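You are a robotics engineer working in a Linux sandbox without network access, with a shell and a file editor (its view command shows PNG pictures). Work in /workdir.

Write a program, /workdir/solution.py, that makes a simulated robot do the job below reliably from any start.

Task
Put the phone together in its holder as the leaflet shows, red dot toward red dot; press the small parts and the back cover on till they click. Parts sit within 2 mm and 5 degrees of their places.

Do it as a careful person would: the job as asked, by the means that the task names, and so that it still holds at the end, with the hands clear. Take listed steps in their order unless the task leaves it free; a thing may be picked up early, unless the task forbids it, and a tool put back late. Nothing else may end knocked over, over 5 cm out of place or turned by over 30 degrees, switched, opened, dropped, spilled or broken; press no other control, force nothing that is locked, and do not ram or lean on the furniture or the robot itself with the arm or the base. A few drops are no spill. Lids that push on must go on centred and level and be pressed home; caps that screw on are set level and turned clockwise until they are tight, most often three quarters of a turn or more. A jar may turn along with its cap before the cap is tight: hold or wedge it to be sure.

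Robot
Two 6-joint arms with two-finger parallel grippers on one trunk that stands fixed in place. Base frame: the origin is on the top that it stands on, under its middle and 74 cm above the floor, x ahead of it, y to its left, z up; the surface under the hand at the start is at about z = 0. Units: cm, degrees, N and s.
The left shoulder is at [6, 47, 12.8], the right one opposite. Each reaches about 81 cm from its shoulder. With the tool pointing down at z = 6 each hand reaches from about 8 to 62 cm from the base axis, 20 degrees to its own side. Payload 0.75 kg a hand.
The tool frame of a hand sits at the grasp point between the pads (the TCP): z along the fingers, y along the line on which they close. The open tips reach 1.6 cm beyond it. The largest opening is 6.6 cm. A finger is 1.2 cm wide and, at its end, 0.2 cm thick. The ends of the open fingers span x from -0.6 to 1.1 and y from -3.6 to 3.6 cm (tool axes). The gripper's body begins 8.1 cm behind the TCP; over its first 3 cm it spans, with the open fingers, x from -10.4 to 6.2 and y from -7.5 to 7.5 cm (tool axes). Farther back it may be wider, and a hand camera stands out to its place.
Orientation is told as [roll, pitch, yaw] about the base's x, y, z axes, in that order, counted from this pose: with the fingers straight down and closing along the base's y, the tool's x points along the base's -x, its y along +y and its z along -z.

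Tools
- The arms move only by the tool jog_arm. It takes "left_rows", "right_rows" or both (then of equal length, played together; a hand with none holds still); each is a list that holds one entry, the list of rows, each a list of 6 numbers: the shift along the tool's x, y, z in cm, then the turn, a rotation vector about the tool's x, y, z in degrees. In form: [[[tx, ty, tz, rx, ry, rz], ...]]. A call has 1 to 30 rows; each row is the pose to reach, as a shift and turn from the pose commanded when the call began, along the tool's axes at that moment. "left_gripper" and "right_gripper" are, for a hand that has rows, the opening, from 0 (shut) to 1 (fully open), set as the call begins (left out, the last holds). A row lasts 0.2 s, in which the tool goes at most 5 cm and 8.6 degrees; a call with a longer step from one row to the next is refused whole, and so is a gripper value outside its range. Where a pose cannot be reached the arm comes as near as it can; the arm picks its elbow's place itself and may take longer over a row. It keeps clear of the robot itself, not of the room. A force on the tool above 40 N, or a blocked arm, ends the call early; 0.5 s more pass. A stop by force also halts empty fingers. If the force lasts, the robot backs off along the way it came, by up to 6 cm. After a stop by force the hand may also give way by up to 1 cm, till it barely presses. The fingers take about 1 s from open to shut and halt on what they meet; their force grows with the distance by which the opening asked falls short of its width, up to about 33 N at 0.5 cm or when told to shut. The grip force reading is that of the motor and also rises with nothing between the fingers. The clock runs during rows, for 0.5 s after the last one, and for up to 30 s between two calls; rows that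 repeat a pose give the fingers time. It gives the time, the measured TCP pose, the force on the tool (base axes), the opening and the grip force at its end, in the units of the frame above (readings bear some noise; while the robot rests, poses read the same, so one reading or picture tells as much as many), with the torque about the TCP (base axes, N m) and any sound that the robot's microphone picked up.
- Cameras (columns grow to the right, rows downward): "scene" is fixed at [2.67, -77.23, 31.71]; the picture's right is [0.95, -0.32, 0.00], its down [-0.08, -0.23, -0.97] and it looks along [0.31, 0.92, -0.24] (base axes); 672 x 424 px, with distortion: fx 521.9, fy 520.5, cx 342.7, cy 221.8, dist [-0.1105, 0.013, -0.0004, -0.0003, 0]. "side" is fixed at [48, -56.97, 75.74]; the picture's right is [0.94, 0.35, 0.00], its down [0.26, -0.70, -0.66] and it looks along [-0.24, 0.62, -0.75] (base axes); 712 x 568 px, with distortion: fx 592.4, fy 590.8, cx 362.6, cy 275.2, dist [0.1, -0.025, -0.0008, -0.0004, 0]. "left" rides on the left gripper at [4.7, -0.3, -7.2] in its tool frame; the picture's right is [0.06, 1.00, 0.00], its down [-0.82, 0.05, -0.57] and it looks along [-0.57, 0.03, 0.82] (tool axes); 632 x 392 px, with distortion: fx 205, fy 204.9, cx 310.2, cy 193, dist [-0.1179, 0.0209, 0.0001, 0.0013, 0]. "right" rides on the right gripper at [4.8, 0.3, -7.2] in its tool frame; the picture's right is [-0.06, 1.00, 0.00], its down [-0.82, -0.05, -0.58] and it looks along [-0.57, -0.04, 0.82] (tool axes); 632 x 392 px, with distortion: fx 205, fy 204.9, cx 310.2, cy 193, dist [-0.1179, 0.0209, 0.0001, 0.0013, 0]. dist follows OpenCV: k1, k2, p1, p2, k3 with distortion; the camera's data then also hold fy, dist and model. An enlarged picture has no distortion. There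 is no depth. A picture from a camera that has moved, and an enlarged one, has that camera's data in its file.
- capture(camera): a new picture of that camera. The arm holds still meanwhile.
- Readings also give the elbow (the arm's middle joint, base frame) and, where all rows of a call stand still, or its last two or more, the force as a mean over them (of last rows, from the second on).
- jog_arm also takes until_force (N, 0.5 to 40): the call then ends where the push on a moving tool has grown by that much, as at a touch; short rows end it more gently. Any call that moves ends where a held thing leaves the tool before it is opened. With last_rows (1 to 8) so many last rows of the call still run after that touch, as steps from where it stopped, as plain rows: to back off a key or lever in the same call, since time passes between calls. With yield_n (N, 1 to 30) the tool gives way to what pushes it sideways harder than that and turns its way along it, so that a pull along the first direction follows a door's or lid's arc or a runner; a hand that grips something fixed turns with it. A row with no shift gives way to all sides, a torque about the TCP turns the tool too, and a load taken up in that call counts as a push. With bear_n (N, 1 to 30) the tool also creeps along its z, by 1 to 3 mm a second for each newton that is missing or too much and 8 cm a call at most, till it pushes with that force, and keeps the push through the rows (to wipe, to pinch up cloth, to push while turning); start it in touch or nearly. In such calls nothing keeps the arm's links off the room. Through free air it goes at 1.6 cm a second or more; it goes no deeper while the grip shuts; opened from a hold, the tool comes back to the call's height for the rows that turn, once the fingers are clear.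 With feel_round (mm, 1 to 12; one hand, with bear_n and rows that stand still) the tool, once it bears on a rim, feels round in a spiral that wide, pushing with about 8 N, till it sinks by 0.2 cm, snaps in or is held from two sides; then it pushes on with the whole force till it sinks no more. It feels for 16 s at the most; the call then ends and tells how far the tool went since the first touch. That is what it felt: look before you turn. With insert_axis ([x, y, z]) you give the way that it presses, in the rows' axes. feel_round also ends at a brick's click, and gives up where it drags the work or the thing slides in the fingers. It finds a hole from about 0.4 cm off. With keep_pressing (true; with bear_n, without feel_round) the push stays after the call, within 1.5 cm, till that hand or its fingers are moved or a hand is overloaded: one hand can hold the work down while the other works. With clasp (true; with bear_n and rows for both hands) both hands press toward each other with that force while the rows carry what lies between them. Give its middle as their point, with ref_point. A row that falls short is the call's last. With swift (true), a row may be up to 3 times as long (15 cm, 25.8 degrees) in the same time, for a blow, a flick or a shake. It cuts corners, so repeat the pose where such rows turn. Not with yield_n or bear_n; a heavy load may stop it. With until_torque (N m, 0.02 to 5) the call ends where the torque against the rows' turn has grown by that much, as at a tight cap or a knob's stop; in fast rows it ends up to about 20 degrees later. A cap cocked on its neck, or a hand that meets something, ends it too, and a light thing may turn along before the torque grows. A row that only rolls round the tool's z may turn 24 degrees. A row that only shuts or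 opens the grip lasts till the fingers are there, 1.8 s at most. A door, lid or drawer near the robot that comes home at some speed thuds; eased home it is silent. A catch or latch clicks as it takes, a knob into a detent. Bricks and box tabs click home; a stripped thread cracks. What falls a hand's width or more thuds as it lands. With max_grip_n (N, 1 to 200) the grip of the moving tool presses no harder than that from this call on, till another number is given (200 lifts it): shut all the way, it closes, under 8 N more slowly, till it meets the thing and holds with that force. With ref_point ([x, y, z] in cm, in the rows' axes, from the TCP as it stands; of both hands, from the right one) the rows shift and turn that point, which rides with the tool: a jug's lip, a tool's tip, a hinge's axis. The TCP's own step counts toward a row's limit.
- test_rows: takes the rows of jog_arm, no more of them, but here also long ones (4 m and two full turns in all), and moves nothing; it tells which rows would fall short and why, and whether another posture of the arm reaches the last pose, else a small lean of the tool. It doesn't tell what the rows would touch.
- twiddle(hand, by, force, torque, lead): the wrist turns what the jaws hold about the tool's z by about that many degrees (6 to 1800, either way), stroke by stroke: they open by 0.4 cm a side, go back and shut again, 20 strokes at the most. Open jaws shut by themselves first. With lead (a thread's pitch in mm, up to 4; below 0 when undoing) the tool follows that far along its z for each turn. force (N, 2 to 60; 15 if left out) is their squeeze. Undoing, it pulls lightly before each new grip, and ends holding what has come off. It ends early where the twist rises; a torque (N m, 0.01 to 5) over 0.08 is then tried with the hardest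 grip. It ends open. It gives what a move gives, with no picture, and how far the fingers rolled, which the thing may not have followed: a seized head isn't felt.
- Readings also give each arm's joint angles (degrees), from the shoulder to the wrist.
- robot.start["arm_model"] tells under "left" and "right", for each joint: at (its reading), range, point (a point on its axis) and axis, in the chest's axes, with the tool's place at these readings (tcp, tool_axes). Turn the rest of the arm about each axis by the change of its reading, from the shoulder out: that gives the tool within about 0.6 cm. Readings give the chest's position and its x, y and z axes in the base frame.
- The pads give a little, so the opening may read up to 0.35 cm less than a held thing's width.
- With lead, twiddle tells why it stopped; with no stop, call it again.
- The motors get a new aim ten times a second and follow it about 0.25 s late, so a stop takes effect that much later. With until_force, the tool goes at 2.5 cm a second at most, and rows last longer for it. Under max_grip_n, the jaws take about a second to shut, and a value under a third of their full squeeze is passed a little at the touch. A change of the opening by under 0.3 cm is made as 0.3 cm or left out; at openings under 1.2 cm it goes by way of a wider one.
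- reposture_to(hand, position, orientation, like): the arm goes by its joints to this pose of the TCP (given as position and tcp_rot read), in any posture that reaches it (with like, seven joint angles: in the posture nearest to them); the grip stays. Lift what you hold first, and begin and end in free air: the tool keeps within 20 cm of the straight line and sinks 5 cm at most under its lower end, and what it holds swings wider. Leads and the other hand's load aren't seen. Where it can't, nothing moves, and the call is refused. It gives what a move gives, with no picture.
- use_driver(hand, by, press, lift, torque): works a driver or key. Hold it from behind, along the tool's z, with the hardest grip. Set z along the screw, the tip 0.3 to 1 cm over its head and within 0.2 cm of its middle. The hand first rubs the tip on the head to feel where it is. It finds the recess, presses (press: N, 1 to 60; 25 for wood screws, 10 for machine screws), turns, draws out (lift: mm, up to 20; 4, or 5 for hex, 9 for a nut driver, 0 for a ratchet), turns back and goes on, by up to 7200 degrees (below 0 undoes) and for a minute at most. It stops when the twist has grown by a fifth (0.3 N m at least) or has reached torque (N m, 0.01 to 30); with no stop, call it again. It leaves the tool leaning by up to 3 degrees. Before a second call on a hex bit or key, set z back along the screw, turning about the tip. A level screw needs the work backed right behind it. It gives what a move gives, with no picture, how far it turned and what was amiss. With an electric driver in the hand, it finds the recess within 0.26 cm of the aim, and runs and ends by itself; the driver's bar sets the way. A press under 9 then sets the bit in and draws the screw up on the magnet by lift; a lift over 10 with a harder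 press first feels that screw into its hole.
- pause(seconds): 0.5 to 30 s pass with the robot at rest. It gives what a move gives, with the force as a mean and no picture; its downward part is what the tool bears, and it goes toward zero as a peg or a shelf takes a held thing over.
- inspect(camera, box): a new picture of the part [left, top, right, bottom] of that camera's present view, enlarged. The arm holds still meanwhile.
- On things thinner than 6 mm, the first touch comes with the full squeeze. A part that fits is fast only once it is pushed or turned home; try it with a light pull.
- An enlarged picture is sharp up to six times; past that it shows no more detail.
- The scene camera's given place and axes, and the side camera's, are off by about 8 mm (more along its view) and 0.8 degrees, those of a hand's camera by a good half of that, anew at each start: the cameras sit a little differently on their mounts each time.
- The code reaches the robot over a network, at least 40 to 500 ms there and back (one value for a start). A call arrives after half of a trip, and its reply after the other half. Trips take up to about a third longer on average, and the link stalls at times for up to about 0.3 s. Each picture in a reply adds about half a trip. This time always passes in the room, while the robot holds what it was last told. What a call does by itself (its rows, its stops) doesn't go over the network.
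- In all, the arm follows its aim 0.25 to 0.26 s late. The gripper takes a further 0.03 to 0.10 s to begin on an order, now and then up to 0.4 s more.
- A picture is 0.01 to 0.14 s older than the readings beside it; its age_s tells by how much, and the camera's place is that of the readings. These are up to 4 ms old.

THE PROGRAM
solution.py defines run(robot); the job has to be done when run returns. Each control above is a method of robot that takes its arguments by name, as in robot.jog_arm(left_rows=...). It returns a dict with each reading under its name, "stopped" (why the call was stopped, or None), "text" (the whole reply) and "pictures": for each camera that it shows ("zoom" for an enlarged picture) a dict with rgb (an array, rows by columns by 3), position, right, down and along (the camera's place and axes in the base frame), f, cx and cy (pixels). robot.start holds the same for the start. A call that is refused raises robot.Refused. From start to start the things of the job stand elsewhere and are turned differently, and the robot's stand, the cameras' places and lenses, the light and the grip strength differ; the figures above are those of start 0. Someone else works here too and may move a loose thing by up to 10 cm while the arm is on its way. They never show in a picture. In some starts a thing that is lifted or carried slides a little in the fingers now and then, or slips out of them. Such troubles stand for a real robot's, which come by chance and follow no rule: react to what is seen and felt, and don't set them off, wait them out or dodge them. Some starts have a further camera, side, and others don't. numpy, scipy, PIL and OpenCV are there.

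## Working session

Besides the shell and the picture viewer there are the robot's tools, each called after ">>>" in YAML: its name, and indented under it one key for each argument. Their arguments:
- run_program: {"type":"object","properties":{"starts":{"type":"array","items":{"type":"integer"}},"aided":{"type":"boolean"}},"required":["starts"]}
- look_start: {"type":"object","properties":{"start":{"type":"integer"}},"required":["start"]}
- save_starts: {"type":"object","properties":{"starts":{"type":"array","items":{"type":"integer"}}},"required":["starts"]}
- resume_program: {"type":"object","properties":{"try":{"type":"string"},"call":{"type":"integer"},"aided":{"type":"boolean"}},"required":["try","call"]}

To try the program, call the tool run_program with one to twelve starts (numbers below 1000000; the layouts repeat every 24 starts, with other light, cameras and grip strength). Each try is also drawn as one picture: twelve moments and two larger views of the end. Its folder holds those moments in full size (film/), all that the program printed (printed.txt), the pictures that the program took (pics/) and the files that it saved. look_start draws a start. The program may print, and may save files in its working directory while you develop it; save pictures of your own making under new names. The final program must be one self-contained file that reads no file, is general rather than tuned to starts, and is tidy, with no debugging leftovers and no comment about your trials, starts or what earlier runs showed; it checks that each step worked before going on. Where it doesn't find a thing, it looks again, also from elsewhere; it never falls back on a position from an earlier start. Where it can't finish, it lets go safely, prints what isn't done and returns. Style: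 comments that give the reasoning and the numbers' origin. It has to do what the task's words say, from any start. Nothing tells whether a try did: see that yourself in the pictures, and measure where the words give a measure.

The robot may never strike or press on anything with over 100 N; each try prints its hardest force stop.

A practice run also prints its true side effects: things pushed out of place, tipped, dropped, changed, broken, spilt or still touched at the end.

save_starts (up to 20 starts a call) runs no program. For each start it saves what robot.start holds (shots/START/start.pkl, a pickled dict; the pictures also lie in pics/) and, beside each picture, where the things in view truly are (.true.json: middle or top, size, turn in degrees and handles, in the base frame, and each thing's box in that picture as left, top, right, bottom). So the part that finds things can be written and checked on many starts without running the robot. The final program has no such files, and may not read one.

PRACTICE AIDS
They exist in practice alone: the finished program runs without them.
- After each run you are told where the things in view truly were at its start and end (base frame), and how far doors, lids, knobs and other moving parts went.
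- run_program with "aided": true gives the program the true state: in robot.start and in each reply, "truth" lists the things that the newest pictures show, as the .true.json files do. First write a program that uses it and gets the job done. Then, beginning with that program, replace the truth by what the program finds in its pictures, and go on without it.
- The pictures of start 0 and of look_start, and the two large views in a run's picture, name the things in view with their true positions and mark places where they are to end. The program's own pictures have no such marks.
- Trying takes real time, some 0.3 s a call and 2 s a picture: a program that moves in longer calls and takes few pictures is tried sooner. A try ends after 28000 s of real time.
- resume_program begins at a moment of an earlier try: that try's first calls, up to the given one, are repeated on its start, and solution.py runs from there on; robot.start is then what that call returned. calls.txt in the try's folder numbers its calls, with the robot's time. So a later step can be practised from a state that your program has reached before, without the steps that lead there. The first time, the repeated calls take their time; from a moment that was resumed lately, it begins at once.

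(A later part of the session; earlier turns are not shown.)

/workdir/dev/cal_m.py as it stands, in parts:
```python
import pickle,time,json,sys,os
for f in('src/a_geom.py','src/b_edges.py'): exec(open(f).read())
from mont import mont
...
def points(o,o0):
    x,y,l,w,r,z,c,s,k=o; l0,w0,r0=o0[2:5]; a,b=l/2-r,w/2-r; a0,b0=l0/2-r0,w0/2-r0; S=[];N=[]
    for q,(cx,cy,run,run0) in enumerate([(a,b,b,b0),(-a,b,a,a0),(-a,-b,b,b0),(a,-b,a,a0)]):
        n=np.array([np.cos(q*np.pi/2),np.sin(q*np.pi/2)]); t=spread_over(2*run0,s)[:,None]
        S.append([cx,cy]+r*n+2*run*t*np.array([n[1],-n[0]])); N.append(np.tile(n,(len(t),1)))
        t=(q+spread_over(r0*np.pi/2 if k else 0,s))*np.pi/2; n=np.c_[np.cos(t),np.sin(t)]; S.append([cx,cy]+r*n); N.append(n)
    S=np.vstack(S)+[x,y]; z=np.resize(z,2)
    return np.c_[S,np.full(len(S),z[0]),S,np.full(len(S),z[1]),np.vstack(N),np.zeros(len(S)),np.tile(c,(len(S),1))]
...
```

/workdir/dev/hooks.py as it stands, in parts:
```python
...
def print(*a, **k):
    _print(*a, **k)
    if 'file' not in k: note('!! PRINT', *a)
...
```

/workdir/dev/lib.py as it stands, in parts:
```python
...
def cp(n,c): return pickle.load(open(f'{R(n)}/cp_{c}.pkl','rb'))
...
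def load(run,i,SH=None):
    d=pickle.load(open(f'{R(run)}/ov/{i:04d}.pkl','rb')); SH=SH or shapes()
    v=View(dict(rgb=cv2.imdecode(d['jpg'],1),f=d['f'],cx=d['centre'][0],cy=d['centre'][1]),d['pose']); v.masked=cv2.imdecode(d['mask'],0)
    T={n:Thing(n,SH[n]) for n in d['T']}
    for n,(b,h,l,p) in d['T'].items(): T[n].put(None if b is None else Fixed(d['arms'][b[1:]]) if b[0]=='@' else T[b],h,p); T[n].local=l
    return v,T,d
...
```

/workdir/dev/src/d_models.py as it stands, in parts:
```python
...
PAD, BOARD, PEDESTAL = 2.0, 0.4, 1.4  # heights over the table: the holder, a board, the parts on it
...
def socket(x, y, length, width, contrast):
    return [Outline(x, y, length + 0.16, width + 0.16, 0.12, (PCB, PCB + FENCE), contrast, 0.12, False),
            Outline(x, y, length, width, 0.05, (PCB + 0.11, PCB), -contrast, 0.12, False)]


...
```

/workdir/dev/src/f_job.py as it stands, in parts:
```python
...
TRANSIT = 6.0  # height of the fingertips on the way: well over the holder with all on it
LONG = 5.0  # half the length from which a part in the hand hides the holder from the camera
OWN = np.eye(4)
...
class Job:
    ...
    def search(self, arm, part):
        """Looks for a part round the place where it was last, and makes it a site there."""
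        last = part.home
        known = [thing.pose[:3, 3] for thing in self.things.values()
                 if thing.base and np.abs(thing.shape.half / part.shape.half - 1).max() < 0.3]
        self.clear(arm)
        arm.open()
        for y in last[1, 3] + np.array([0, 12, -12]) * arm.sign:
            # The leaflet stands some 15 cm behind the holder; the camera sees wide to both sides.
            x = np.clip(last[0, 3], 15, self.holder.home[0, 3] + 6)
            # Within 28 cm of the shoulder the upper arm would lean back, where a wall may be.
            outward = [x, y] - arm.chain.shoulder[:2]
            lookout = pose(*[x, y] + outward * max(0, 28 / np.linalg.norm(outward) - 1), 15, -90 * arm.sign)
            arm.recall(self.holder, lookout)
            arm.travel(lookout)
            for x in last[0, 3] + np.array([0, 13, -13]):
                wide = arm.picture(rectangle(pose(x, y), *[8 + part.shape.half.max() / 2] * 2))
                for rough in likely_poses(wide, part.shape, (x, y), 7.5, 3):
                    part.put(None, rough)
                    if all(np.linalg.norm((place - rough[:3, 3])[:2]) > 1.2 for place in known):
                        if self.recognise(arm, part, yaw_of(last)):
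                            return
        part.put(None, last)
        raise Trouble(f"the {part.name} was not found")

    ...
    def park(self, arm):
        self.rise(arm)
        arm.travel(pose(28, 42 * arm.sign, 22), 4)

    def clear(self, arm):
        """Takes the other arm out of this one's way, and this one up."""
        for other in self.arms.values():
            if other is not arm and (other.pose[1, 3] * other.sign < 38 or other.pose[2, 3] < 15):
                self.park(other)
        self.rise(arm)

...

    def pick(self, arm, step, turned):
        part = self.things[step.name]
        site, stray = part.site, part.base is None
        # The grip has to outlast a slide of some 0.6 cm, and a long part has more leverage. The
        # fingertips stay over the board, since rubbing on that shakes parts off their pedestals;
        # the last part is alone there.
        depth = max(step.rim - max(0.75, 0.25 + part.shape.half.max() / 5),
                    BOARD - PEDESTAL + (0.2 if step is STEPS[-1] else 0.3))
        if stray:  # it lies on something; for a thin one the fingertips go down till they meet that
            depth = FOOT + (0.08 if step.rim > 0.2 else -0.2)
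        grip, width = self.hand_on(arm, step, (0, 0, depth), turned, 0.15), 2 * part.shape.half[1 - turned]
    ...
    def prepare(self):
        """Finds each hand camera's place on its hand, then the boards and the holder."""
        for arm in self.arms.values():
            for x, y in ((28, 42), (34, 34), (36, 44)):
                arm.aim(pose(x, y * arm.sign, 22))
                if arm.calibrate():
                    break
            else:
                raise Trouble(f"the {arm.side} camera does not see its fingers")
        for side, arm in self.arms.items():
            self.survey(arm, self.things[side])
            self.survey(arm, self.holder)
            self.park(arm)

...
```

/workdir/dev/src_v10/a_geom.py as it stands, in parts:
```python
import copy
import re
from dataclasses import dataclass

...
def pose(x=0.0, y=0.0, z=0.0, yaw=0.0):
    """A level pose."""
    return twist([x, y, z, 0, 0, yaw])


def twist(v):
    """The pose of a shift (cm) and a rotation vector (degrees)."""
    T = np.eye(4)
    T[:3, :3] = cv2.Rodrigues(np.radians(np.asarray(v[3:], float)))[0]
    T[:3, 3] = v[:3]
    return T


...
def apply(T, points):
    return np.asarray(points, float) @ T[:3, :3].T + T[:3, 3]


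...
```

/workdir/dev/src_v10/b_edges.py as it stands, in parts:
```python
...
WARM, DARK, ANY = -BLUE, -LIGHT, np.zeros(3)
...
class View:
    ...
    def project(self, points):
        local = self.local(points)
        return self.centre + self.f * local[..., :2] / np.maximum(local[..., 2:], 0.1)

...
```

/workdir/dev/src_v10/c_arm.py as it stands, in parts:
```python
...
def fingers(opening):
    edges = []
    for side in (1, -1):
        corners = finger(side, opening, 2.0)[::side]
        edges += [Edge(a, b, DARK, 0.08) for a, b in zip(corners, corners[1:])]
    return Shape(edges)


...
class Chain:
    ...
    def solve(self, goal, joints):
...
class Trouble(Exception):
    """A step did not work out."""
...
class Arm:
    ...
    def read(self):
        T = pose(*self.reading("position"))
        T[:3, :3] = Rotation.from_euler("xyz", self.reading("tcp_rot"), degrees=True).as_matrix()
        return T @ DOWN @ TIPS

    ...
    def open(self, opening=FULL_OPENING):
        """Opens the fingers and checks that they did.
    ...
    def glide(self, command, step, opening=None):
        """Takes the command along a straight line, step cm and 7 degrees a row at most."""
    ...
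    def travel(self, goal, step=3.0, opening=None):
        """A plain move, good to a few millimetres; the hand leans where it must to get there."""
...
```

View /workdir/runs/104_start32/film.png

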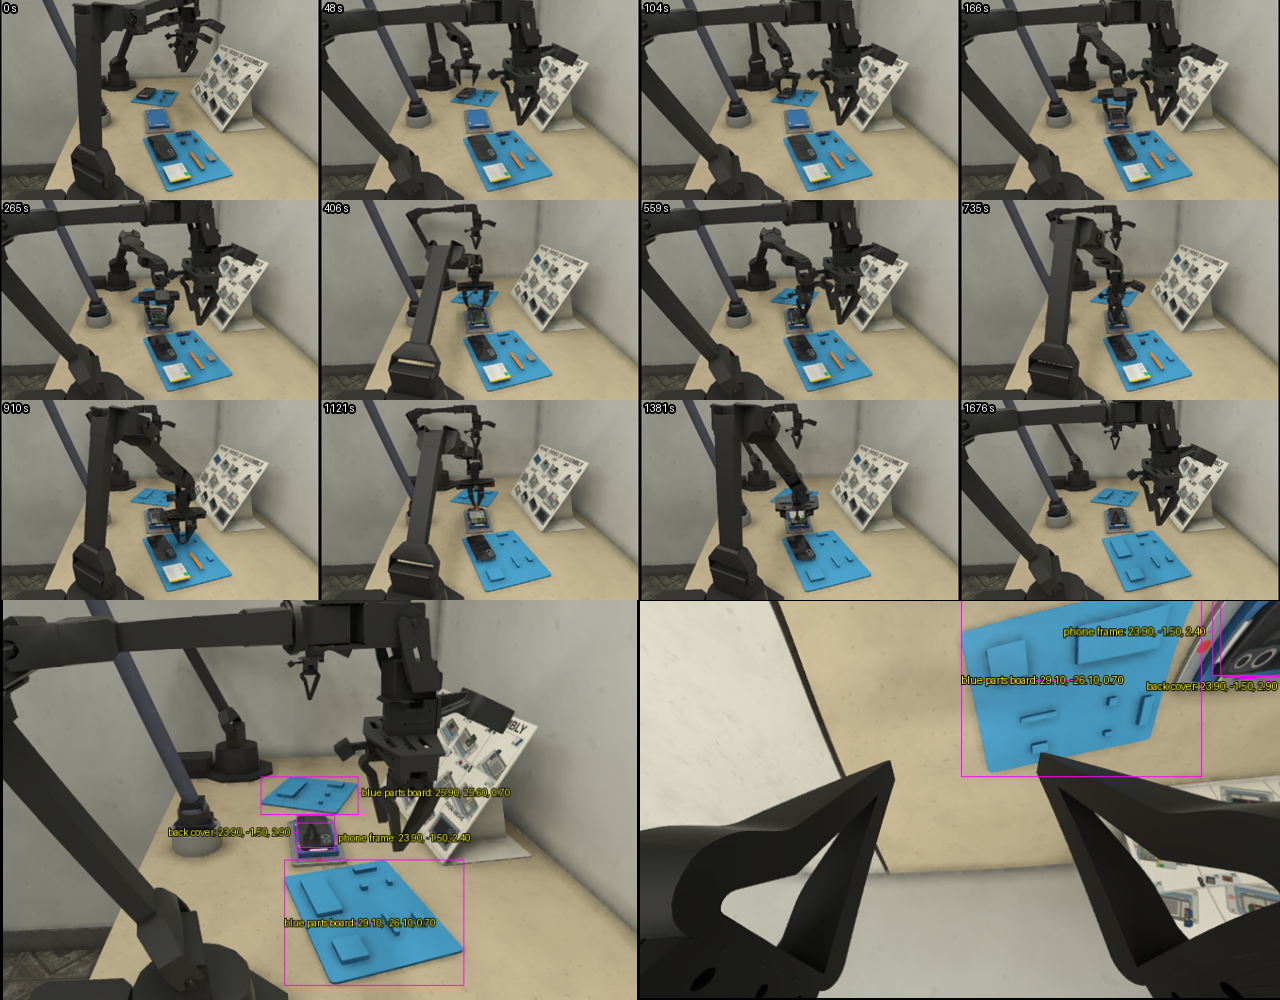

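```bash
cd /workdir/dev; cat > el.py <<'E'
from lib import *
c=cp('104_32',864); st=c['start']
class Rb: start=st; Refused=Exception
job=Job(Rb())
def elbow(arm,T,j0=None):
    ch=arm.chain; j=ch.solve(T,arm.joints if j0 is None else j0)
    M=np.eye(4)
    for axis,point,angle in list(zip(ch.axes,ch.points,j-ch.at))[:2]: M=M@pose(*point)@twist([0,0,0,*axis*angle])@pose(*-point)
    return apply(M,ch.points[2]),j
if __name__=='__main__':
    L=job.arms['left']; print(L.chain.points, L.chain.shoulder)
    for p in [(28,42,22),(34,34,22),(36,44,22),(24,24,30),(18,17,30),(32,30,30),(24,3,26),(16,0,26),(38,40,18),(36,38,16),(38,36,20),(19,25,6),(17,25,6),(30,37,6)]:
        e,j=elbow(L,pose(*p)); print(p,e,j)
    rows=[]
    def play(commands,opening=None,**k): rows.extend(commands); L.command=commands[-1]
    L.play=play; L.command=pose(28,42,22)
    strip=pose(24.1,-0.4,2.83,-90); spot=pose(-1.7,0,.025); hand=spot@twist([0,0,0,0,-38,0])@pose(.5); over=pose(z=4)@strip@pose(3.4)@hand
    L.glide(over,2.0); j=None
    for i,T in enumerate(rows[:-2]): e,j=elbow(L,T,j); print(i+1,T[:3,3],e,j[:3])
E
python3 el.py
```

```text
[[ 6.   46.99  8.02]
 [ 6.   46.99 12.82]
 [18.98 28.   32.98]
 [29.82 12.13 38.51]
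 [35.25  4.19 41.27]
 [35.09  4.4  30.8 ]] [ 6.   46.99 12.82]
(28, 42, 22) [-1.    48.562 42.553] [ 12.636 -24.794 112.848   0.007  91.986  12.595]
(34, 34, 22) [ 7.    46.533 43.387] [24.688 -9.168 98.814  0.016 90.391 24.647]
(36, 44, 22) [ 6.401 46.952 43.404] [  5.642 -10.473 100.152   0.001  90.362   5.601]
(24, 24, 30) [ 6.308 46.606 43.402] [ 51.545 -10.306  84.507   0.035 105.823  51.515]
(18, 17, 30) [ 7.361 43.665 43.195] [ 67.768  -4.482  78.27    0.042 106.224  67.741]
(32, 30, 30) [ 8.045 45.669 43.309] [ 32.905  -6.662  80.678   0.024 106.018  32.872]
(24, 3, 26) [13.649 28.565 36.005] [ 67.459  29.482  37.844   0.044 112.686  67.437]
(16, 0, 26) [10.419 26.756 35.327] [ 77.685  31.392  34.524   0.048 114.089  77.665]
(38, 40, 18) [ 9.155 46.308 43.236] [ 12.226  -5.169 102.183   0.006  83.027  12.183]
(36, 38, 16) [ 8.033 46.388 43.333] [ 16.547  -7.253 108.322   0.01   78.971  16.502]
(38, 36, 20) [ 9.897 45.664 43.128] [18.813 -3.493 96.466  0.011 87.066 18.771]
(19, 25, 6) [ 6.101 46.826 43.406] [ 58.915 -10.867 132.716   0.043  58.17   58.847]
(17, 25, 6) [ 5.643 47.691 43.396] [ 62.89  -12.701 134.528   0.044  58.189  62.822]
(30, 37, 6) [ 6.687 46.709 43.397] [ 22.383  -9.837 131.667   0.016  58.208  22.33 ]
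1 [27.837 40.146 21.382] [-1.093 49.243 42.487] [ 17.604 -25.311 114.422]
2 [27.675 38.292 20.764] [-0.978 49.877 42.46 ] [ 22.456 -25.52  115.793]
3 [27.512 36.438 20.145] [-0.679 50.415 42.471] [ 27.129 -25.433 116.973]
4 [27.35  34.584 19.527] [-0.231 50.821 42.519] [ 31.565 -25.063 117.973]
5 [27.188 32.73  18.909] [ 0.329 51.071 42.598] [ 35.721 -24.432 118.803]
6 [27.025 30.876 18.291] [ 0.966 51.153 42.701] [ 39.566 -23.56  119.472]
7 [26.863 29.023 17.672] [ 1.647 51.065 42.82 ] [ 43.084 -22.469 119.99 ]
8 [26.7   27.169 17.054] [ 2.347 50.812 42.946] [ 46.268 -21.181 120.363]
9 [26.538 25.315 16.436] [ 3.047 50.405 43.071] [ 49.119 -19.715 120.594]
10 [26.375 23.461 15.818] [ 3.734 49.857 43.187] [ 51.647 -18.089 120.688]
11 [26.213 21.607 15.2  ] [ 4.402 49.183 43.286] [ 53.867 -16.317 120.645]
12 [26.05  19.753 14.581] [ 5.047 48.395 43.359] [ 55.794 -14.41  120.461]
13 [25.888 17.899 13.963] [ 5.672 47.508 43.4  ] [ 57.448 -12.376 120.132]
14 [25.725 16.045 13.345] [ 6.28  46.531 43.402] [ 58.85  -10.221 119.65 ]
15 [25.562 14.191 12.727] [ 6.876 45.476 43.356] [ 60.02   -7.95  119.004]
16 [25.4   12.337 12.109] [ 7.466 44.352 43.257] [ 60.979  -5.564 118.182]
17 [25.238 10.483 11.49 ] [ 8.057 43.165 43.096] [ 61.749  -3.064 117.167]
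18 [25.075  8.629 10.872] [ 8.656 41.925 42.867] [ 62.35   -0.451 115.94 ]
19 [24.913  6.776 10.254] [ 9.266 40.637 42.561] [ 62.804   2.278 114.482]
20 [24.75   4.922  9.636] [ 9.893 39.31  42.169] [ 63.13    5.124 112.768]
21 [24.588  3.068  9.017] [10.54  37.948 41.685] [ 63.35    8.089 110.774]
22 [24.425  1.214  8.399] [11.207 36.559 41.098] [ 63.482  11.177 108.472]
23 [24.263 -0.64   7.781] [11.894 35.149 40.399] [ 63.544  14.394 105.831]
24 [24.1   -2.494  7.163] [12.6   33.724 39.578] [ 63.554  17.748 102.815]
```

```bash
cd /workdir/runs; for d in 092_start1 099_start11 099_start13 099_start7 101_start17; do echo == $d; grep -E "leant" $d/log.txt | cut -c1-260 | head -3; done; ls ../shots | head -40; grep -h "chest position" ../start0/* 2>/dev/null | head -2; cd ../dev; python3 - <<'E'
from lib import *
for d in sorted(glob.glob('/workdir/runs/10[34]_start*')):
    c=pickle.load(open(sorted(glob.glob(d+'/cp_*.pkl'))[0],'rb'))['start']
    print(d[-8:],c['chest position'],c['left_position'],c['right_position'],c['left_elbow'],c['right_elbow'])
E
```

```text
== 092_start1
[153 236s]    REPLY jog_arm stopped in row 7 (left hand): the arm was blocked (upper arm on something outside); the commanded pose is now the measured one ['the left upper arm leant on something, up to 41 N', 'hardest press of base, trunk or arm so far: 41 N',
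[154 237s]    REPLY jog_arm stopped in row 3 (left hand): the arm was blocked (upper arm on something outside); the commanded pose is now the measured one ['the left upper arm leant on something, up to 46 N', 'hardest press of base, trunk or arm so far: 45 N',
[155 238s]    REPLY jog_arm stopped in row 3 (left hand): the arm was blocked (upper arm on something outside); the commanded pose is now the measured one ['the left upper arm leant on something, up to 46 N', 'hardest press of base, trunk or arm so far: 45 N',
== 099_start11
[263 418s]    REPLY jog_arm None ['the left upper arm leant on something, up to 19 N']
[264 419s]    REPLY pause None ['the left upper arm leant on something, up to 20 N']
[266 421s]    REPLY pause None ['the left upper arm leant on something, up to 20 N']
== 099_start13
[213 246s]    REPLY jog_arm stopped in row 11 (left hand): the arm was blocked (upper arm on something outside); the commanded pose is now the measured one ['the left upper arm leant on something, up to 41 N', 'hardest press of base, trunk or arm so far: 32 N'
[216 251s]    REPLY jog_arm None ['the left upper arm leant on something, up to 8 N', 'hardest press of base, trunk or arm so far: 32 N']
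[217 252s]    REPLY pause None ['the left upper arm leant on something, up to 8 N', 'hardest press of base, trunk or arm so far: 32 N']
== 099_start7
[779 1027s]    REPLY jog_arm stopped in row 11 (left hand): the arm was blocked (upper arm on something outside); the commanded pose is now the measured one ['the left upper arm leant on something, up to 43 N', 'hardest press of base, trunk or arm so far: 43 N
[810 1066s]    REPLY jog_arm stopped in row 10 (left hand): the arm was blocked (upper arm on something outside); the commanded pose is now the measured one ['the left upper arm leant on something, up to 43 N', 'hardest press of base, trunk or arm so far: 43 N
[986 1264s]    REPLY jog_arm stopped in row 3 (left hand): the arm was blocked (upper arm on something outside); the commanded pose is now the measured one ['the left upper arm leant on something, up to 59 N', 'hardest press of base, trunk or arm so far: 59 N'
== 101_start17
[134 175s]    REPLY jog_arm stopped in row 4 (left hand): the arm was blocked (upper arm on something outside); the commanded pose is now the measured one ['the left upper arm leant on something, up to 36 N', 'hardest press of base, trunk or arm so far: 35 N',
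[138 181s]    REPLY jog_arm stopped in row 3 (left hand): the arm was blocked (upper arm on something outside); the commanded pose is now the measured one ['the left upper arm leant on something, up to 45 N', 'hardest press of base, trunk or arm so far: 42 N',
[139 184s]    REPLY pause None ['the left upper arm leant on something, up to 6 N', 'hardest press of base, trunk or arm so far: 42 N']
0
1
10
11
12
13
14
15
16
17
18
19
2
20
21
22
23
3
4
5
6
7
8
9
3_start0 [0.03, -0.01, 12.79] [37.3, 18.68, 21.48] [32.23, -14.21, 21.51] [15.41, 38.5, 40.71] [13.79, -37.29, 40.81]
_start10 [-0.02, 0.0, 12.8] [31.64, 15.65, 24.39] [36.89, -19.45, 21.52] [12.98, 38.4, 41.31] [14.79, -39.21, 41.02]
_start14 [0.01, -0.01, 12.81] [34.97, 4.57, 21.31] [31.13, -27.96, 28.95] [19.0, 27.99, 32.91] [7.91, -45.49, 43.3]
_start16 [-0.01, -0.02, 12.79] [29.98, 18.86, 26.27] [33.74, -9.8, 21.34] [11.02, 41.21, 42.41] [16.21, -33.3, 38.2]
_start17 [-0.01, -0.01, 12.81] [34.07, 9.13, 23.96] [37.59, -34.46, 24.69] [17.01, 32.21, 37.32] [10.11, -45.4, 43.09]
_start18 [-0.0, -0.01, 12.79] [36.21, 20.91, 21.55] [33.33, -11.13, 21.44] [13.79, 40.31, 41.6] [15.49, -34.61, 39.1]
_start19 [0.01, 0.02, 12.8] [28.74, 0.16, 21.34] [31.75, -27.27, 29.39] [16.5, 25.31, 31.61] [8.69, -44.91, 43.19]
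_start20 [-0.0, -0.0, 12.8] [34.57, 6.96, 21.39] [35.12, -22.59, 24.57] [17.71, 30.59, 35.8] [12.49, -41.5, 42.2]
_start21 [0.01, -0.01, 12.8] [35.03, 3.95, 21.32] [29.31, -19.87, 30.55] [19.42, 27.19, 31.88] [10.7, -41.48, 42.51]
_start22 [-0.01, 0.0, 12.8] [30.09, 18.61, 28.49] [32.21, -14.17, 21.54] [11.39, 40.69, 42.19] [13.7, -37.31, 40.8]
_start23 [0.01, -0.02, 12.82] [34.14, 8.69, 21.4] [41.19, -26.92, 21.51] [16.79, 32.29, 37.42] [15.49, -41.62, 41.41]
3_start3 [0.0, -0.0, 12.8] [34.76, 5.34, 21.3] [30.04, -18.52, 25.35] [18.5, 28.9, 34.09] [11.0, -41.01, 42.39]
_start25 [-0.0, -0.0, 12.79] [34.33, 8.08, 21.36] [34.72, -23.24, 23.6] [17.2, 31.68, 36.79] [12.0, -42.11, 42.41]
_start26 [-0.0, 0.0, 12.8] [34.37, 7.9, 21.37] [29.23, -19.99, 30.34] [17.3, 31.49, 36.71] [10.58, -41.69, 42.59]
_start28 [0.0, -0.01, 12.8] [28.73, 1.94, 21.36] [34.61, -23.32, 21.58] [15.8, 27.61, 34.28] [11.79, -42.18, 42.39]
_start29 [0.01, 0.01, 12.8] [34.58, 6.85, 21.36] [37.5, -18.12, 21.52] [17.8, 30.5, 35.7] [15.71, -38.11, 40.4]
_start30 [0.01, -0.01, 12.8] [34.41, 7.32, 21.3] [34.0, -24.22, 21.59] [17.51, 30.89, 36.1] [11.0, -42.9, 42.7]
_start31 [0.0, -0.01, 12.8] [33.98, 9.35, 21.41] [35.94, -26.21, 23.78] [16.5, 32.89, 37.79] [11.6, -43.09, 42.61]
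_start32 [-0.0, -0.0, 12.81] [34.96, 4.59, 21.3] [30.93, -17.09, 27.46] [19.0, 28.01, 33.02] [12.29, -39.4, 41.72]
_start33 [-0.02, -0.0, 12.79] [33.55, 10.84, 21.39] [29.39, -19.77, 28.64] [15.7, 34.28, 38.91] [10.5, -41.8, 42.58]
_start35 [-0.01, -0.01, 12.79] [34.87, 5.15, 21.33] [33.67, -24.74, 21.61] [18.71, 28.6, 33.71] [10.59, -43.28, 42.81]
_start36 [0.0, -0.01, 12.81] [37.03, 19.31, 21.48] [32.26, -14.07, 21.49] [14.99, 39.01, 40.91] [13.8, -37.2, 40.71]
_start37 [0.0, -0.01, 12.81] [34.89, 5.0, 21.29] [40.54, -27.21, 21.56] [18.71, 28.48, 33.61] [14.81, -41.89, 41.59]
_start39 [-0.01, 0.01, 12.81] [34.7, 5.83, 21.28] [31.01, -28.15, 31.41] [18.3, 29.39, 34.6] [8.31, -45.31, 43.29]
```

```bash
cd /workdir/dev; cat > el2.py <<'E'
from el import *
L=job.arms['left']
def path(a,b,step=3):
    rows=[]
    def play(commands,opening=None,**k): rows.extend(commands); L.command=commands[-1]
    L.play=play; L.command=a; L.glide(b,step); j=None; best=(-99,0,0)
    for T in [a]+rows[:-2]:
        e,j=elbow(L,T,j); best=max(best,(e[1]+7*np.sin(np.radians(j[0])),e[1],j[1]))
    return '%.1f(%.1f,%.0f)'%best
def press(x,y):
    strip=pose(x+.2,y+1.1,2.83,-90); spot=pose(-1.7,0,.025); hand=spot@twist([0,0,0,0,-38,0])@pose(.5); return pose(z=4)@strip@pose(3.4)@hand
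goals=dict(p1=press(23.9,-1.5),p2=press(23.9,8.5),p3=press(28.9,8.5),sv=pose(24,24,30),sv2=pose(18,17,30),hs=pose(24,3,26),fr=pose(17.3,24.8,6,-107),fr2=pose(19.1,27.2,6,-102),fr3=pose(22.9,30.5,6,-114),hol=pose(23.9,3,6,-90))
print('%-12s'%'',*['%-15s'%k for k in goals])
for park in [(28,42,22),(34,42,20),(36,40,20),(38,40,18),(38,38,18),(38,36,18),(36,34,16),(40,40,16)]:
    print('%-12s'%str(park).replace(' ',''),*['%-15s'%path(pose(*park),g) for g in goals.values()])
print('self',*[path(g,g) for g in goals.values()])
print('frame->holder',[path(goals[k],goals['hol']) for k in ('fr','fr2','fr3')], 'sv->hs',path(goals['sv'],goals['hs']))
for z in (.6,2,4,6): print(z,[path(pose(*p,z),pose(*p,z)) for p in ((17.3,24.8),(19.1,27.2),(18.9,24.5),(21.3,27.7),(22.9,30.5))])
for y in (15,25,35,45):
    outward=[15,y]-L.chain.shoulder[:2]; lookout = pose(*[15, y] + outward * max(0, 28 / np.linalg.norm(outward) - 1), 15, -90); print(y,lookout[:3,3],path(lookout,lookout))
E
python3 el2.py
```

```text
             p1              p2              p3              sv              sv2             hs              fr              fr2             fr3             hol            
(28,42,22)   55.9(50.9,-22)  56.8(51.9,-24)  55.2(50.8,-22)  53.9(49.7,-20)  55.6(50.6,-21)  53.3(49.1,-18)  56.6(51.6,-23)  56.0(51.2,-23)  54.2(50.1,-21)  53.2(49.1,-18) 
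(34,42,20)   52.9(48.1,-14)  54.1(49.4,-18)  52.5(48.3,-15)  52.7(48.1,-14)  53.8(48.5,-15)  50.7(46.9,-11)  55.0(49.7,-18)  54.7(49.4,-17)  53.3(48.5,-16)  50.4(46.8,-10) 
(36,40,20)   51.7(46.9,-11)  53.1(48.2,-14)  51.6(47.1,-12)  52.4(47.3,-12)  53.0(47.7,-13)  49.7(45.9,-7)   54.5(48.9,-16)  54.4(49.1,-16)  53.2(48.3,-15)  49.5(46.1,-8)  
(38,40,18)   50.7(46.1,-9)   52.3(47.4,-12)  50.7(46.4,-9)   52.2(47.1,-12)  52.6(47.4,-12)  48.9(45.3,-5)   54.1(48.3,-14)  54.2(48.6,-15)  53.2(48.3,-15)  48.6(45.4,-5)  
(38,38,18)   50.2(45.5,-7)   51.9(47.0,-11)  50.4(46.0,-8)   52.1(47.0,-11)  52.3(47.0,-11)  48.7(45.1,-4)   54.0(48.1,-14)  54.2(48.3,-14)  53.2(48.3,-15)  48.4(44.9,-3)  
(38,36,18)   49.7(45.1,-6)   51.5(46.5,-10)  50.1(45.5,-7)   52.1(46.6,-10)  52.0(46.6,-10)  48.3(44.6,-3)   53.8(48.0,-13)  54.2(48.3,-14)  53.2(48.3,-15)  48.1(44.8,-3)  
(36,34,16)   49.7(45.0,-6)   51.4(46.1,-9)   50.1(45.4,-7)   52.1(47.0,-11)  52.1(46.4,-10)  48.7(44.9,-4)   53.7(47.6,-13)  54.2(48.3,-14)  53.2(48.3,-15)  48.5(45.2,-4)  
(40,40,16)   49.7(45.2,-6)   51.4(46.5,-10)  49.9(45.7,-7)   52.1(47.1,-11)  52.3(47.1,-11)  48.2(44.6,-3)   53.8(48.1,-14)  54.2(48.3,-14)  53.2(48.3,-15)  47.8(44.7,-1)  
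self 40.0(33.7,18) 46.2(40.4,4) 44.3(39.1,9) 52.1(46.6,-10) 50.1(43.7,-4) 35.0(28.6,29) 53.6(47.4,-12) 54.2(48.3,-14) 53.2(48.3,-15) 35.7(29.2,28)
frame->holder ['53.6(47.4,-12)', '54.2(48.3,-14)', '53.2(48.3,-15)'] sv->hs 52.1(46.6,-10)
0.6 ['50.0(43.8,-4)', '50.7(44.9,-6)', '49.1(43.1,-3)', '49.8(44.3,-5)', '50.1(45.3,-7)']
2 ['51.1(44.8,-7)', '51.7(45.9,-9)', '50.1(44.1,-5)', '50.7(45.3,-7)', '51.0(46.1,-9)']
4 ['52.4(46.2,-10)', '53.0(47.2,-12)', '51.4(45.4,-8)', '51.9(46.5,-10)', '52.1(47.2,-12)']
6 ['53.6(47.4,-12)', '54.1(48.3,-14)', '52.5(46.5,-10)', '53.0(47.5,-13)', '53.0(48.2,-14)']
15 [15. 15. 15.] 49.7(42.9,-3)
25 [16.606 21.076 15.   ] 54.4(47.9,-13)
35 [22.809 24.597 15.   ] 53.4(47.8,-13)
45 [33.34  40.945 15.   ] 48.8(47.3,-13)
```

```bash
cd /workdir/dev; python3 - <<'E'
def sub(f,a,b):
    s=open(f).read(); assert s.count(a)==1,(f,a,s.count(a)); open(f,'w').write(s.replace(a,b))
J='src/f_job.py'
sub(J,'''        arm.travel(pose(28, 42 * arm.sign, 22), 4)
''','''        arm.travel(pose(*PARK * [1, arm.sign, 1]), 4)
''')
sub(J,'''            if other is not arm and (other.pose[1, 3] * other.sign < 38 or other.pose[2, 3] < 15):
''','''            if other is not arm and np.linalg.norm(other.pose[:3, 3] - PARK * [1, other.sign, 1]) > 5:
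''')
sub(J,'''LONG = 5.0''','''# Where the left hand waits. Nearer than some 30 cm to the shoulder, a high hand makes the upper arm
# lean back, and its elbow would swing out toward where a wall may be.
PARK = np.array([38, 38, 18])
LONG = 5.0''')
sub(J,'''            # Within 28 cm of the shoulder the upper arm would lean back, where a wall may be.
            outward = [x, y] - arm.chain.shoulder[:2]
            lookout = pose(*[x, y] + outward * max(0, 28 / np.linalg.norm(outward) - 1), 15, -90 * arm.sign)
''','''            outward = [x, y] - arm.chain.shoulder[:2]
            outward *= max(0, 30 / np.linalg.norm(outward) - 1)
            lookout = pose(*outward + [x, y], 15, -90 * arm.sign)
''')
sub(J,'''                raise Trouble(f"the {arm.side} camera does not see its fingers")
''','''                raise Trouble(f"the {arm.side} camera does not see its fingers")
            self.park(arm)
''')
E
cd ../runs;  awk '/checkpoint.*pick battery/{f=1} /checkpoint.*pick conn/{f=0} f' 104_start33/log.txt | grep -v trace | cut -c1-210 | head -70
```

```text
[758 897s] == checkpoint 758 pick battery cpu 10
[763 904s]   locate right right True 163 share 1.00 shift [ 0.58 -0.18 -0.06] turn [ 3.38  0.49 -3.1 ]
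[763 904s]   measure battery in right 164 share 1.00 off [-0.    0.01  0.   -0.    0.    0.09] local [ 8.6  -5.61  1.4 ]
[766 907s]   look right right 165 share 0.98 shift [ 0.64 -0.28 -0.09] turn [ 3.29  0.41 -3.37] z 3.11 | batt 0.98 [-1  1  0]
[771 911s]   settle True 5 calls [0.1  0.15] {} z 2.26 miss [ 0.02 -0.   -0.04] [ 0.   0.1 -0.1] F [-0.6, -0.8, 1.7]
[773 912s]   look right right 166 share 1.00 shift [ 0.66 -0.3  -0.12] turn [ 3.25  0.39 -3.5 ] z 2.19 | batt 1.00 [-1  1  1]
[775 914s]   settle True 2 calls [0.12 0.15] {} z 1.56 miss [ 0.09  0.07 -0.01] [-0.2 -0.1 -0.1] F [0.4, 0.3, 1.4]
[778 917s]   settle True 3 calls [0.12 0.15] {} z 1.11 miss [0.03 0.08 0.08] [-0.  -0.1 -0. ] F [0.7, 1.6, -2.7]
[783 921s]   settle True 5 calls [0.1  0.06] {'lane': None} z 0.86 miss [ 0.06 -0.02 -0.06] [0.1 0.1 0.2] F [0.0, -1.0, 1.9]
[784 922s]   grip (15,) {} 5.79 15.4
[786 923s]   look right right 167 share 1.00 shift [ 0.69 -0.33 -0.12] turn [ 3.2   0.37 -3.6 ] z 0.74 | batt 1.00 [-3  5  0]
[789 927s]   measure battery in hand 168 share 1.00 off [-0.   -0.    0.    0.06  0.05 -0.02] local [ 0.08 -0.01 -0.66]
[789 927s] == checkpoint 789 place battery cpu 10
[791 930s]    REPLY jog_arm stopped in row 4 (right hand): the held thing left the tool; the commanded pose is now the measured one ['stopped in row 4 (right hand): the held thing left the tool; the commanded p
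[791 930s] !! PRINT Trying again, since the right arm was stopped: stopped in row 4 (right hand): the held thing left the tool; the commanded pose is now the measured one.
[793 935s] == checkpoint 793 search battery cpu 10
[794 937s]   grip () {} 6.6 0.1
[798 940s]   measure battery in hand 169 share 1.00 off [ 0.02 -0.11  0.17 -0.2   0.73  1.19] local [ 24.65 -29.03   1.57]
[798 940s]   measure battery in hand 170 share 0.51 off [-0.02  0.11  0.18  0.25 -0.62  1.2 ] local [ 24.65 -29.03   1.58]
[798 940s] == checkpoint 798 pick battery cpu 11
[802 945s]   locate right battery True 171 share 1.00 shift [-0.04 -0.05 -0.05] turn [1.67 1.03 1.45]
[805 948s]   look right battery 172 share 1.00 shift [ 0.01 -0.2  -0.05] turn [1.45 0.92 1.13] z 3.36
[810 952s]   settle True 5 calls [0.1  0.15] {} z 2.43 miss [0.05 0.07 0.07] [-0.1 -0.1 -0. ] F [1.7, 1.8, -1.3]
[812 953s]   look right battery 173 share 1.00 shift [ 0.02 -0.25 -0.04] turn [1.43 0.9  1.01] z 2.51
[816 957s]   settle True 4 calls [0.1  0.08] {} z 2.08 miss [0.06 0.06 0.02] [-0.1 -0.1 -0.1] F [1.2, 2.2, -0.7]
[823 971s]   settle True 7 calls [0.1  0.06] {'lane': 0.12} z 1.60 miss [ 0.01 -0.   -0.03] [ 0.3  0.4 -0.1] F [0.9, 1.9, -0.6]
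[824 973s]   grip (15,) {} 5.79 15.3
[826 974s]   look right battery 174 share 0.99 shift [-0.05 -0.39 -0.15] turn [1.32 0.88 1.21] z 1.56
[829 977s]   measure battery in hand 175 share 1.00 off [-0.01 -0.   -0.    0.01  0.29 -0.05] local [ 0.09 -0.01 -0.01]
[829 977s] == checkpoint 829 place battery cpu 11
[834 984s]   locate right holder True 176 share 0.76 shift [-0.39 -0.16 -0.4 ] turn [1.31 3.65 0.6 ]
[835 984s]   measure battery in hand 177 share 1.00 off [ 0.01  0.   -0.    0.02  0.15 -0.09] local [ 0.07 -0.01 -0.01]
[838 986s]   measure battery in hand 178 share 1.00 off [ 0.01  0.   -0.01 -0.    0.27 -0.07] local [ 0.07 -0.01 -0.  ]
[838 986s]   look right holder 179 share 0.82 shift [-0.48 -0.25 -0.31] turn [2.2  2.84 0.89] z 4.06 | fram 0.98 [ 0 -1 -1] | main 0.62 [ 3 -2  1] | char 0.39 [ 3  0 -2]
[842 990s]   settle True 4 calls [0.1  0.15] {} z 3.27 miss [-0.08 -0.03  0.08] [ 0.2  0.1 -0.1] F [-0.8, -3.2, -2.0]
[844 991s]   measure battery in hand 180 share 1.00 off [ 0.01  0.   -0.01 -0.    0.23 -0.08] local [ 0.07 -0.01 -0.  ]
[844 991s]   look right holder 181 share 0.81 shift [-0.48 -0.24 -0.29] turn [2.25 2.78 0.88] z 3.39 | fram 0.97 [ 0 -1 -1] | main 0.61 [ 3 -2  1] | char 0.64 [ 4 -1 -2]
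[865 1008s]   settle True 21 calls [0.03 0.07 0.35] {'lane': 0.05} z 2.97 miss [-0.01 -0.02 -0.03] [ 0.  -0.   0.1] F [0.2, 3.4, 0.0]
[867 1009s]   measure battery in hand 182 share 0.99 off [ 0.01  0.   -0.01 -0.    0.27 -0.06] local [ 0.07 -0.01 -0.01]
[867 1009s]   look right holder 183 share 0.80 shift [-0.48 -0.24 -0.3 ] turn [2.25 2.77 0.88] z 2.93 | fram 0.94 [ 0 -1  0] | main 0.62 [ 3 -2  1] | char 0.65 [ 3 -1 -1]
[868 1010s]   grip (6.6,) {} 6.6 0.0
[870 1013s]   grip () {} 6.6 0.0
[870 1013s] == checkpoint 870 seat battery cpu 12
[872 1014s]   look right holder 184 share 0.80 shift [-0.49 -0.27 -0.29] turn [2.21 2.5  0.98] z 4.21 | fram 0.85 [ 3 -2 -1] | main 0.60 [ 3 -3  1] | char 0.61 [ 4 -1 -1] | batt 0.99 [0 0 0]
[872 1014s]   measure battery in frame 185 share 1.00 off [ 0.04 -0.01 -0.01 -0.22 -0.14 -0.01] local [-1.07 -0.01  0.25]
[872 1014s]   OFFSETS battery share 1.00 off [ 0.04 -0.01 -0.01 -0.22 -0.14 -0.01]
[872 1014s] !! PRINT battery 872
```

```bash
cd /workdir/runs;  awk '/checkpoint.*place charging/{f=1} /checkpoint.*pick large/{f=0} f' 104_start39/log.txt | grep -v trace | cut -c1-230 | head -50; grep "settle False" 104_start39/log.txt
```

```text
[252 395s] == checkpoint 252 place charging board cpu 5
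[257 401s]   locate right holder True 48 share 0.91 shift [ 0.55  0.15 -0.39] turn [-1.84 -3.53 -0.32]
[258 401s]   measure charging board in hand 49 share 0.85 off [ 0.01 -0.    0.   -0.4  -0.17  0.06] local [ 0.07  0.05 -0.95]
[261 405s]   measure charging board in hand 50 share 0.86 off [ 0.01 -0.    0.01 -0.43  0.    0.1 ] local [ 0.07  0.05 -0.95]
[261 405s]   look right holder 51 share 0.90 shift [ 0.62  0.12 -0.4 ] turn [-1.89 -3.36 -0.37] z 4.10 | fram 0.99 [-1  3 -1] | main 0.00 [0 0 0]
[262 406s]   settle True 1 calls [0.1  0.15] {} z 3.32 miss [ 0.08 -0.01  0.15] [ 0.1 -0.2  0. ] F [1.0, 1.1, 1.9]
[264 407s]   measure charging board in hand 52 share 0.87 off [ 0.01 -0.    0.   -0.41  0.05  0.1 ] local [ 0.07  0.05 -0.95]
[264 407s]   look right holder 53 share 0.89 shift [ 0.59  0.13 -0.41] turn [-1.9  -3.32 -0.36] z 3.36 | fram 0.98 [-1  3 -1] | main 0.00 [0 0 0]
[272 417s]   settle True 8 calls [0.03 0.07 0.39] {'lane': 0.05} z 3.02 miss [-0.02  0.   -0.05] [ 0.2 -0.1  0. ] F [0.0, -1.0, -0.2]
[273 417s]   measure charging board in hand 54 share 0.89 off [ 0.01 -0.    0.01 -0.45  0.09  0.1 ] local [ 0.07  0.05 -0.95]
[273 417s]   look right holder 55 share 0.89 shift [ 0.6   0.13 -0.42] turn [-1.9  -3.31 -0.34] z 2.97 | fram 0.98 [-1  2 -1] | main 0.00 [0 0 0]
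[274 419s]   grip (6.6,) {} 6.6 0.1
[276 422s]   grip () {} 6.6 0.1
[276 422s] == checkpoint 276 seat charging board cpu 5
[278 423s]   look right holder 56 share 0.88 shift [ 0.64  0.16 -0.41] turn [-1.86 -3.13 -0.27] z 4.14 | fram 0.94 [-1  3  0] | main 0.00 [0 0 0] | char 0.89 [0 0 0]
[278 423s]   measure charging board in frame 57 share 0.92 off [ 0.01 -0.2   0.33 -6.22  1.71  0.9 ] local [-5.69 -0.2   0.59]
[278 423s]   OFFSETS charging board share 0.92 off [ 0.01 -0.2   0.33 -6.22  1.71  0.9 ]
[279 428s]   grip () {} 0.0 19.5
[282 430s]   settle True 3 calls [0.1  0.15] {} z 3.30 miss [-0.04 -0.07 -0.14] [0.2 0.4 0. ] F [-1.7, -2.8, -0.3]
[297 466s]   settle False 15 calls [0.07 0.08] {'lane': 0.1} z 2.92 miss [0.   0.03 0.18] [ 0.2  0.1 -0.1] F [1.3, 1.3, 5.3]
[306 476s]      drag (array([0.2 , 0.01]), 5) from [29.28  4.42  3.1 ] (0 0 0|7) (0 0 0|7) (0 -1 -1|7) (0 2 0|8) (4 6 0|7) (9 8 0|8) (12 9 0|8) (25 4 -33|6) (27 2 -28|0)
[308 480s]   grip () {} 6.6 0.2
[310 481s]   look right holder 58 share 0.89 shift [ 0.57  0.07 -0.54] turn [-2.1  -2.98 -0.53] z 4.52 | fram 0.93 [0 2 1] | main 0.00 [0 0 0] | char 0.92 [  1 -20   9]
[310 481s]   measure charging board in frame 59 share 0.85 off [ 0.02 -0.01 -0.01  0.45  1.43 -0.1 ] local [-5.68 -0.01  0.24]
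[310 481s]   OFFSETS charging board share 0.85 off [ 0.02 -0.01 -0.01  0.45  1.43 -0.1 ]
[310 481s] !! PRINT charging board 310
[297 466s]   settle False 15 calls [0.07 0.08] {'lane': 0.1} z 2.92 miss [0.   0.03 0.18] [ 0.2  0.1 -0.1] F [1.3, 1.3, 5.3]
```

```bash
cd /workdir/dev; awk 'length>110{print FILENAME":"FNR": "length}' src/*.py; python3 -m pyflakes --version 2>/dev/null; python3 -m pycodestyle --version 2>/dev/null; for f in src/*.py; do awk -v f=$f 'length>110{print f":"FNR":"$0}' $f; done
```

```text
src/b_edges.py:134: 111
src/b_edges.py:236: 114
src/b_edges.py:237: 115
src/c_arm.py:164: 119
src/d_models.py:41: 111
src/d_models.py:62: 113
src/e_find.py:50: 113
src/b_edges.py:134:            pixels = self.project(apply(thing.pose, np.vstack([shape.near, shape.far, shape.far * [1, 1, 0]])))
src/b_edges.py:236:            weight = trust * np.maximum(0, 1 - ((offset - J @ change) / np.maximum(width, 3 * scatter)) ** 2) ** 2
src/b_edges.py:237:            change = np.linalg.solve(J.T @ (weight[:, None] * J) + prior, J.T @ (weight * offset) - prior @ so_far)
src/c_arm.py:164:            return np.linalg.norm(sample[0][:3, 3] - goal[:3, 3]) + 11 * np.linalg.norm(sample[0][:3, 2] - goal[:3, 2])
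src/d_models.py:41:               [(0, 0, 15.3, 7.7, 0.87, PAD), *[(x, y, a - 0.1, b - 0.1, PAD, 2.337) for x, y, a, b in STOPS]])
src/d_models.py:62:                             *socket(0.07, 1.603, 1.665, 1.07, WARM), *socket(0.07, -1.435, 1.665, 1.572, DARK)],
src/e_find.py:50:            score = sum(cv2.filter2D(part(field).copy(), -1, part(kernel).copy()) for part in (np.real, np.imag))
```

```bash
cd /workdir/dev; python3 - <<'E'
def sub(f,a,b):
    f='src/'+f; s=open(f).read(); assert s.count(a)==1,(f,a,s.count(a)); open(f,'w').write(s.replace(a,b))
sub('a_geom.py','import copy\nimport re\n','''"""Puts the phone together in its holder, part by part in the leaflet's order.

The arms' readings are off by millimetres and degrees, and the pockets leave half a millimetre. So
all places come from the hand cameras: outlines of the holder, the boards and the parts are fitted
to enlarged pictures, which gives the hand's true pose and that of the part in its fingers.

Each part is picked from its board, let go just over its place and looked at again. One that hangs
on an edge is drawn in, one with a catch is pressed till that is heard, and one that is not where
it should be is searched for and picked up anew.
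"""

import copy
import re
''')
sub('b_edges.py','''            pixels = self.project(apply(thing.pose, np.vstack([shape.near, shape.far, shape.far * [1, 1, 0]])))
''','''            points = np.vstack([shape.near, shape.far, shape.far * [1, 1, 0]])
            pixels = self.project(apply(thing.pose, points))
''')
sub('b_edges.py','''            weight = trust * np.maximum(0, 1 - ((offset - J @ change) / np.maximum(width, 3 * scatter)) ** 2) ** 2
            change = np.linalg.solve(J.T @ (weight[:, None] * J) + prior, J.T @ (weight * offset) - prior @ so_far)
''','''            # Points that stay off by more than the narrowing width belong to some other edge.
            off = (offset - J @ change) / np.maximum(width, 3 * scatter)
            weighted = J.T * trust * np.maximum(0, 1 - off ** 2) ** 2
            change = np.linalg.solve(weighted @ J + prior, weighted @ offset - prior @ so_far)
''')
sub('c_arm.py','''            return np.linalg.norm(sample[0][:3, 3] - goal[:3, 3]) + 11 * np.linalg.norm(sample[0][:3, 2] - goal[:3, 2])
''','''            return np.linalg.norm((sample[0] - goal)[:3, 2:], axis=0) @ [11, 1]
''')
sub('d_models.py','''               [(0, 0, 15.3, 7.7, 0.87, PAD), *[(x, y''','''               [(0, 0, 15.3, 7.7, 0.87, PAD),
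                *[(x, y''')
sub('d_models.py','''*socket(0.07, 1.603, 1.665, 1.07, WARM), *socket(0.07, -1.435''','''*socket(0.07, 1.603, 1.665, 1.07, WARM),
                             *socket(0.07, -1.435''')
sub('e_find.py','''            score = sum(cv2.filter2D(part(field).copy(), -1, part(kernel).copy()) for part in (np.real, np.imag))
            score = score[arm:-arm, arm:-arm]
''','''            score = sum(cv2.filter2D(part(field).copy(), -1, part(kernel).copy())
                        for part in (np.real, np.imag))[arm:-arm, arm:-arm]
''')
sub('f_job.py','''    def pick(self, arm, step, turned):
''','''    def pick(self, arm, step, turned):
        """Takes a part by its sides, from its pedestal or from wherever it was found."""
''')
E
python3 mk3.py r1.py; cp -r src src_v11
```

```text
(no output)
```

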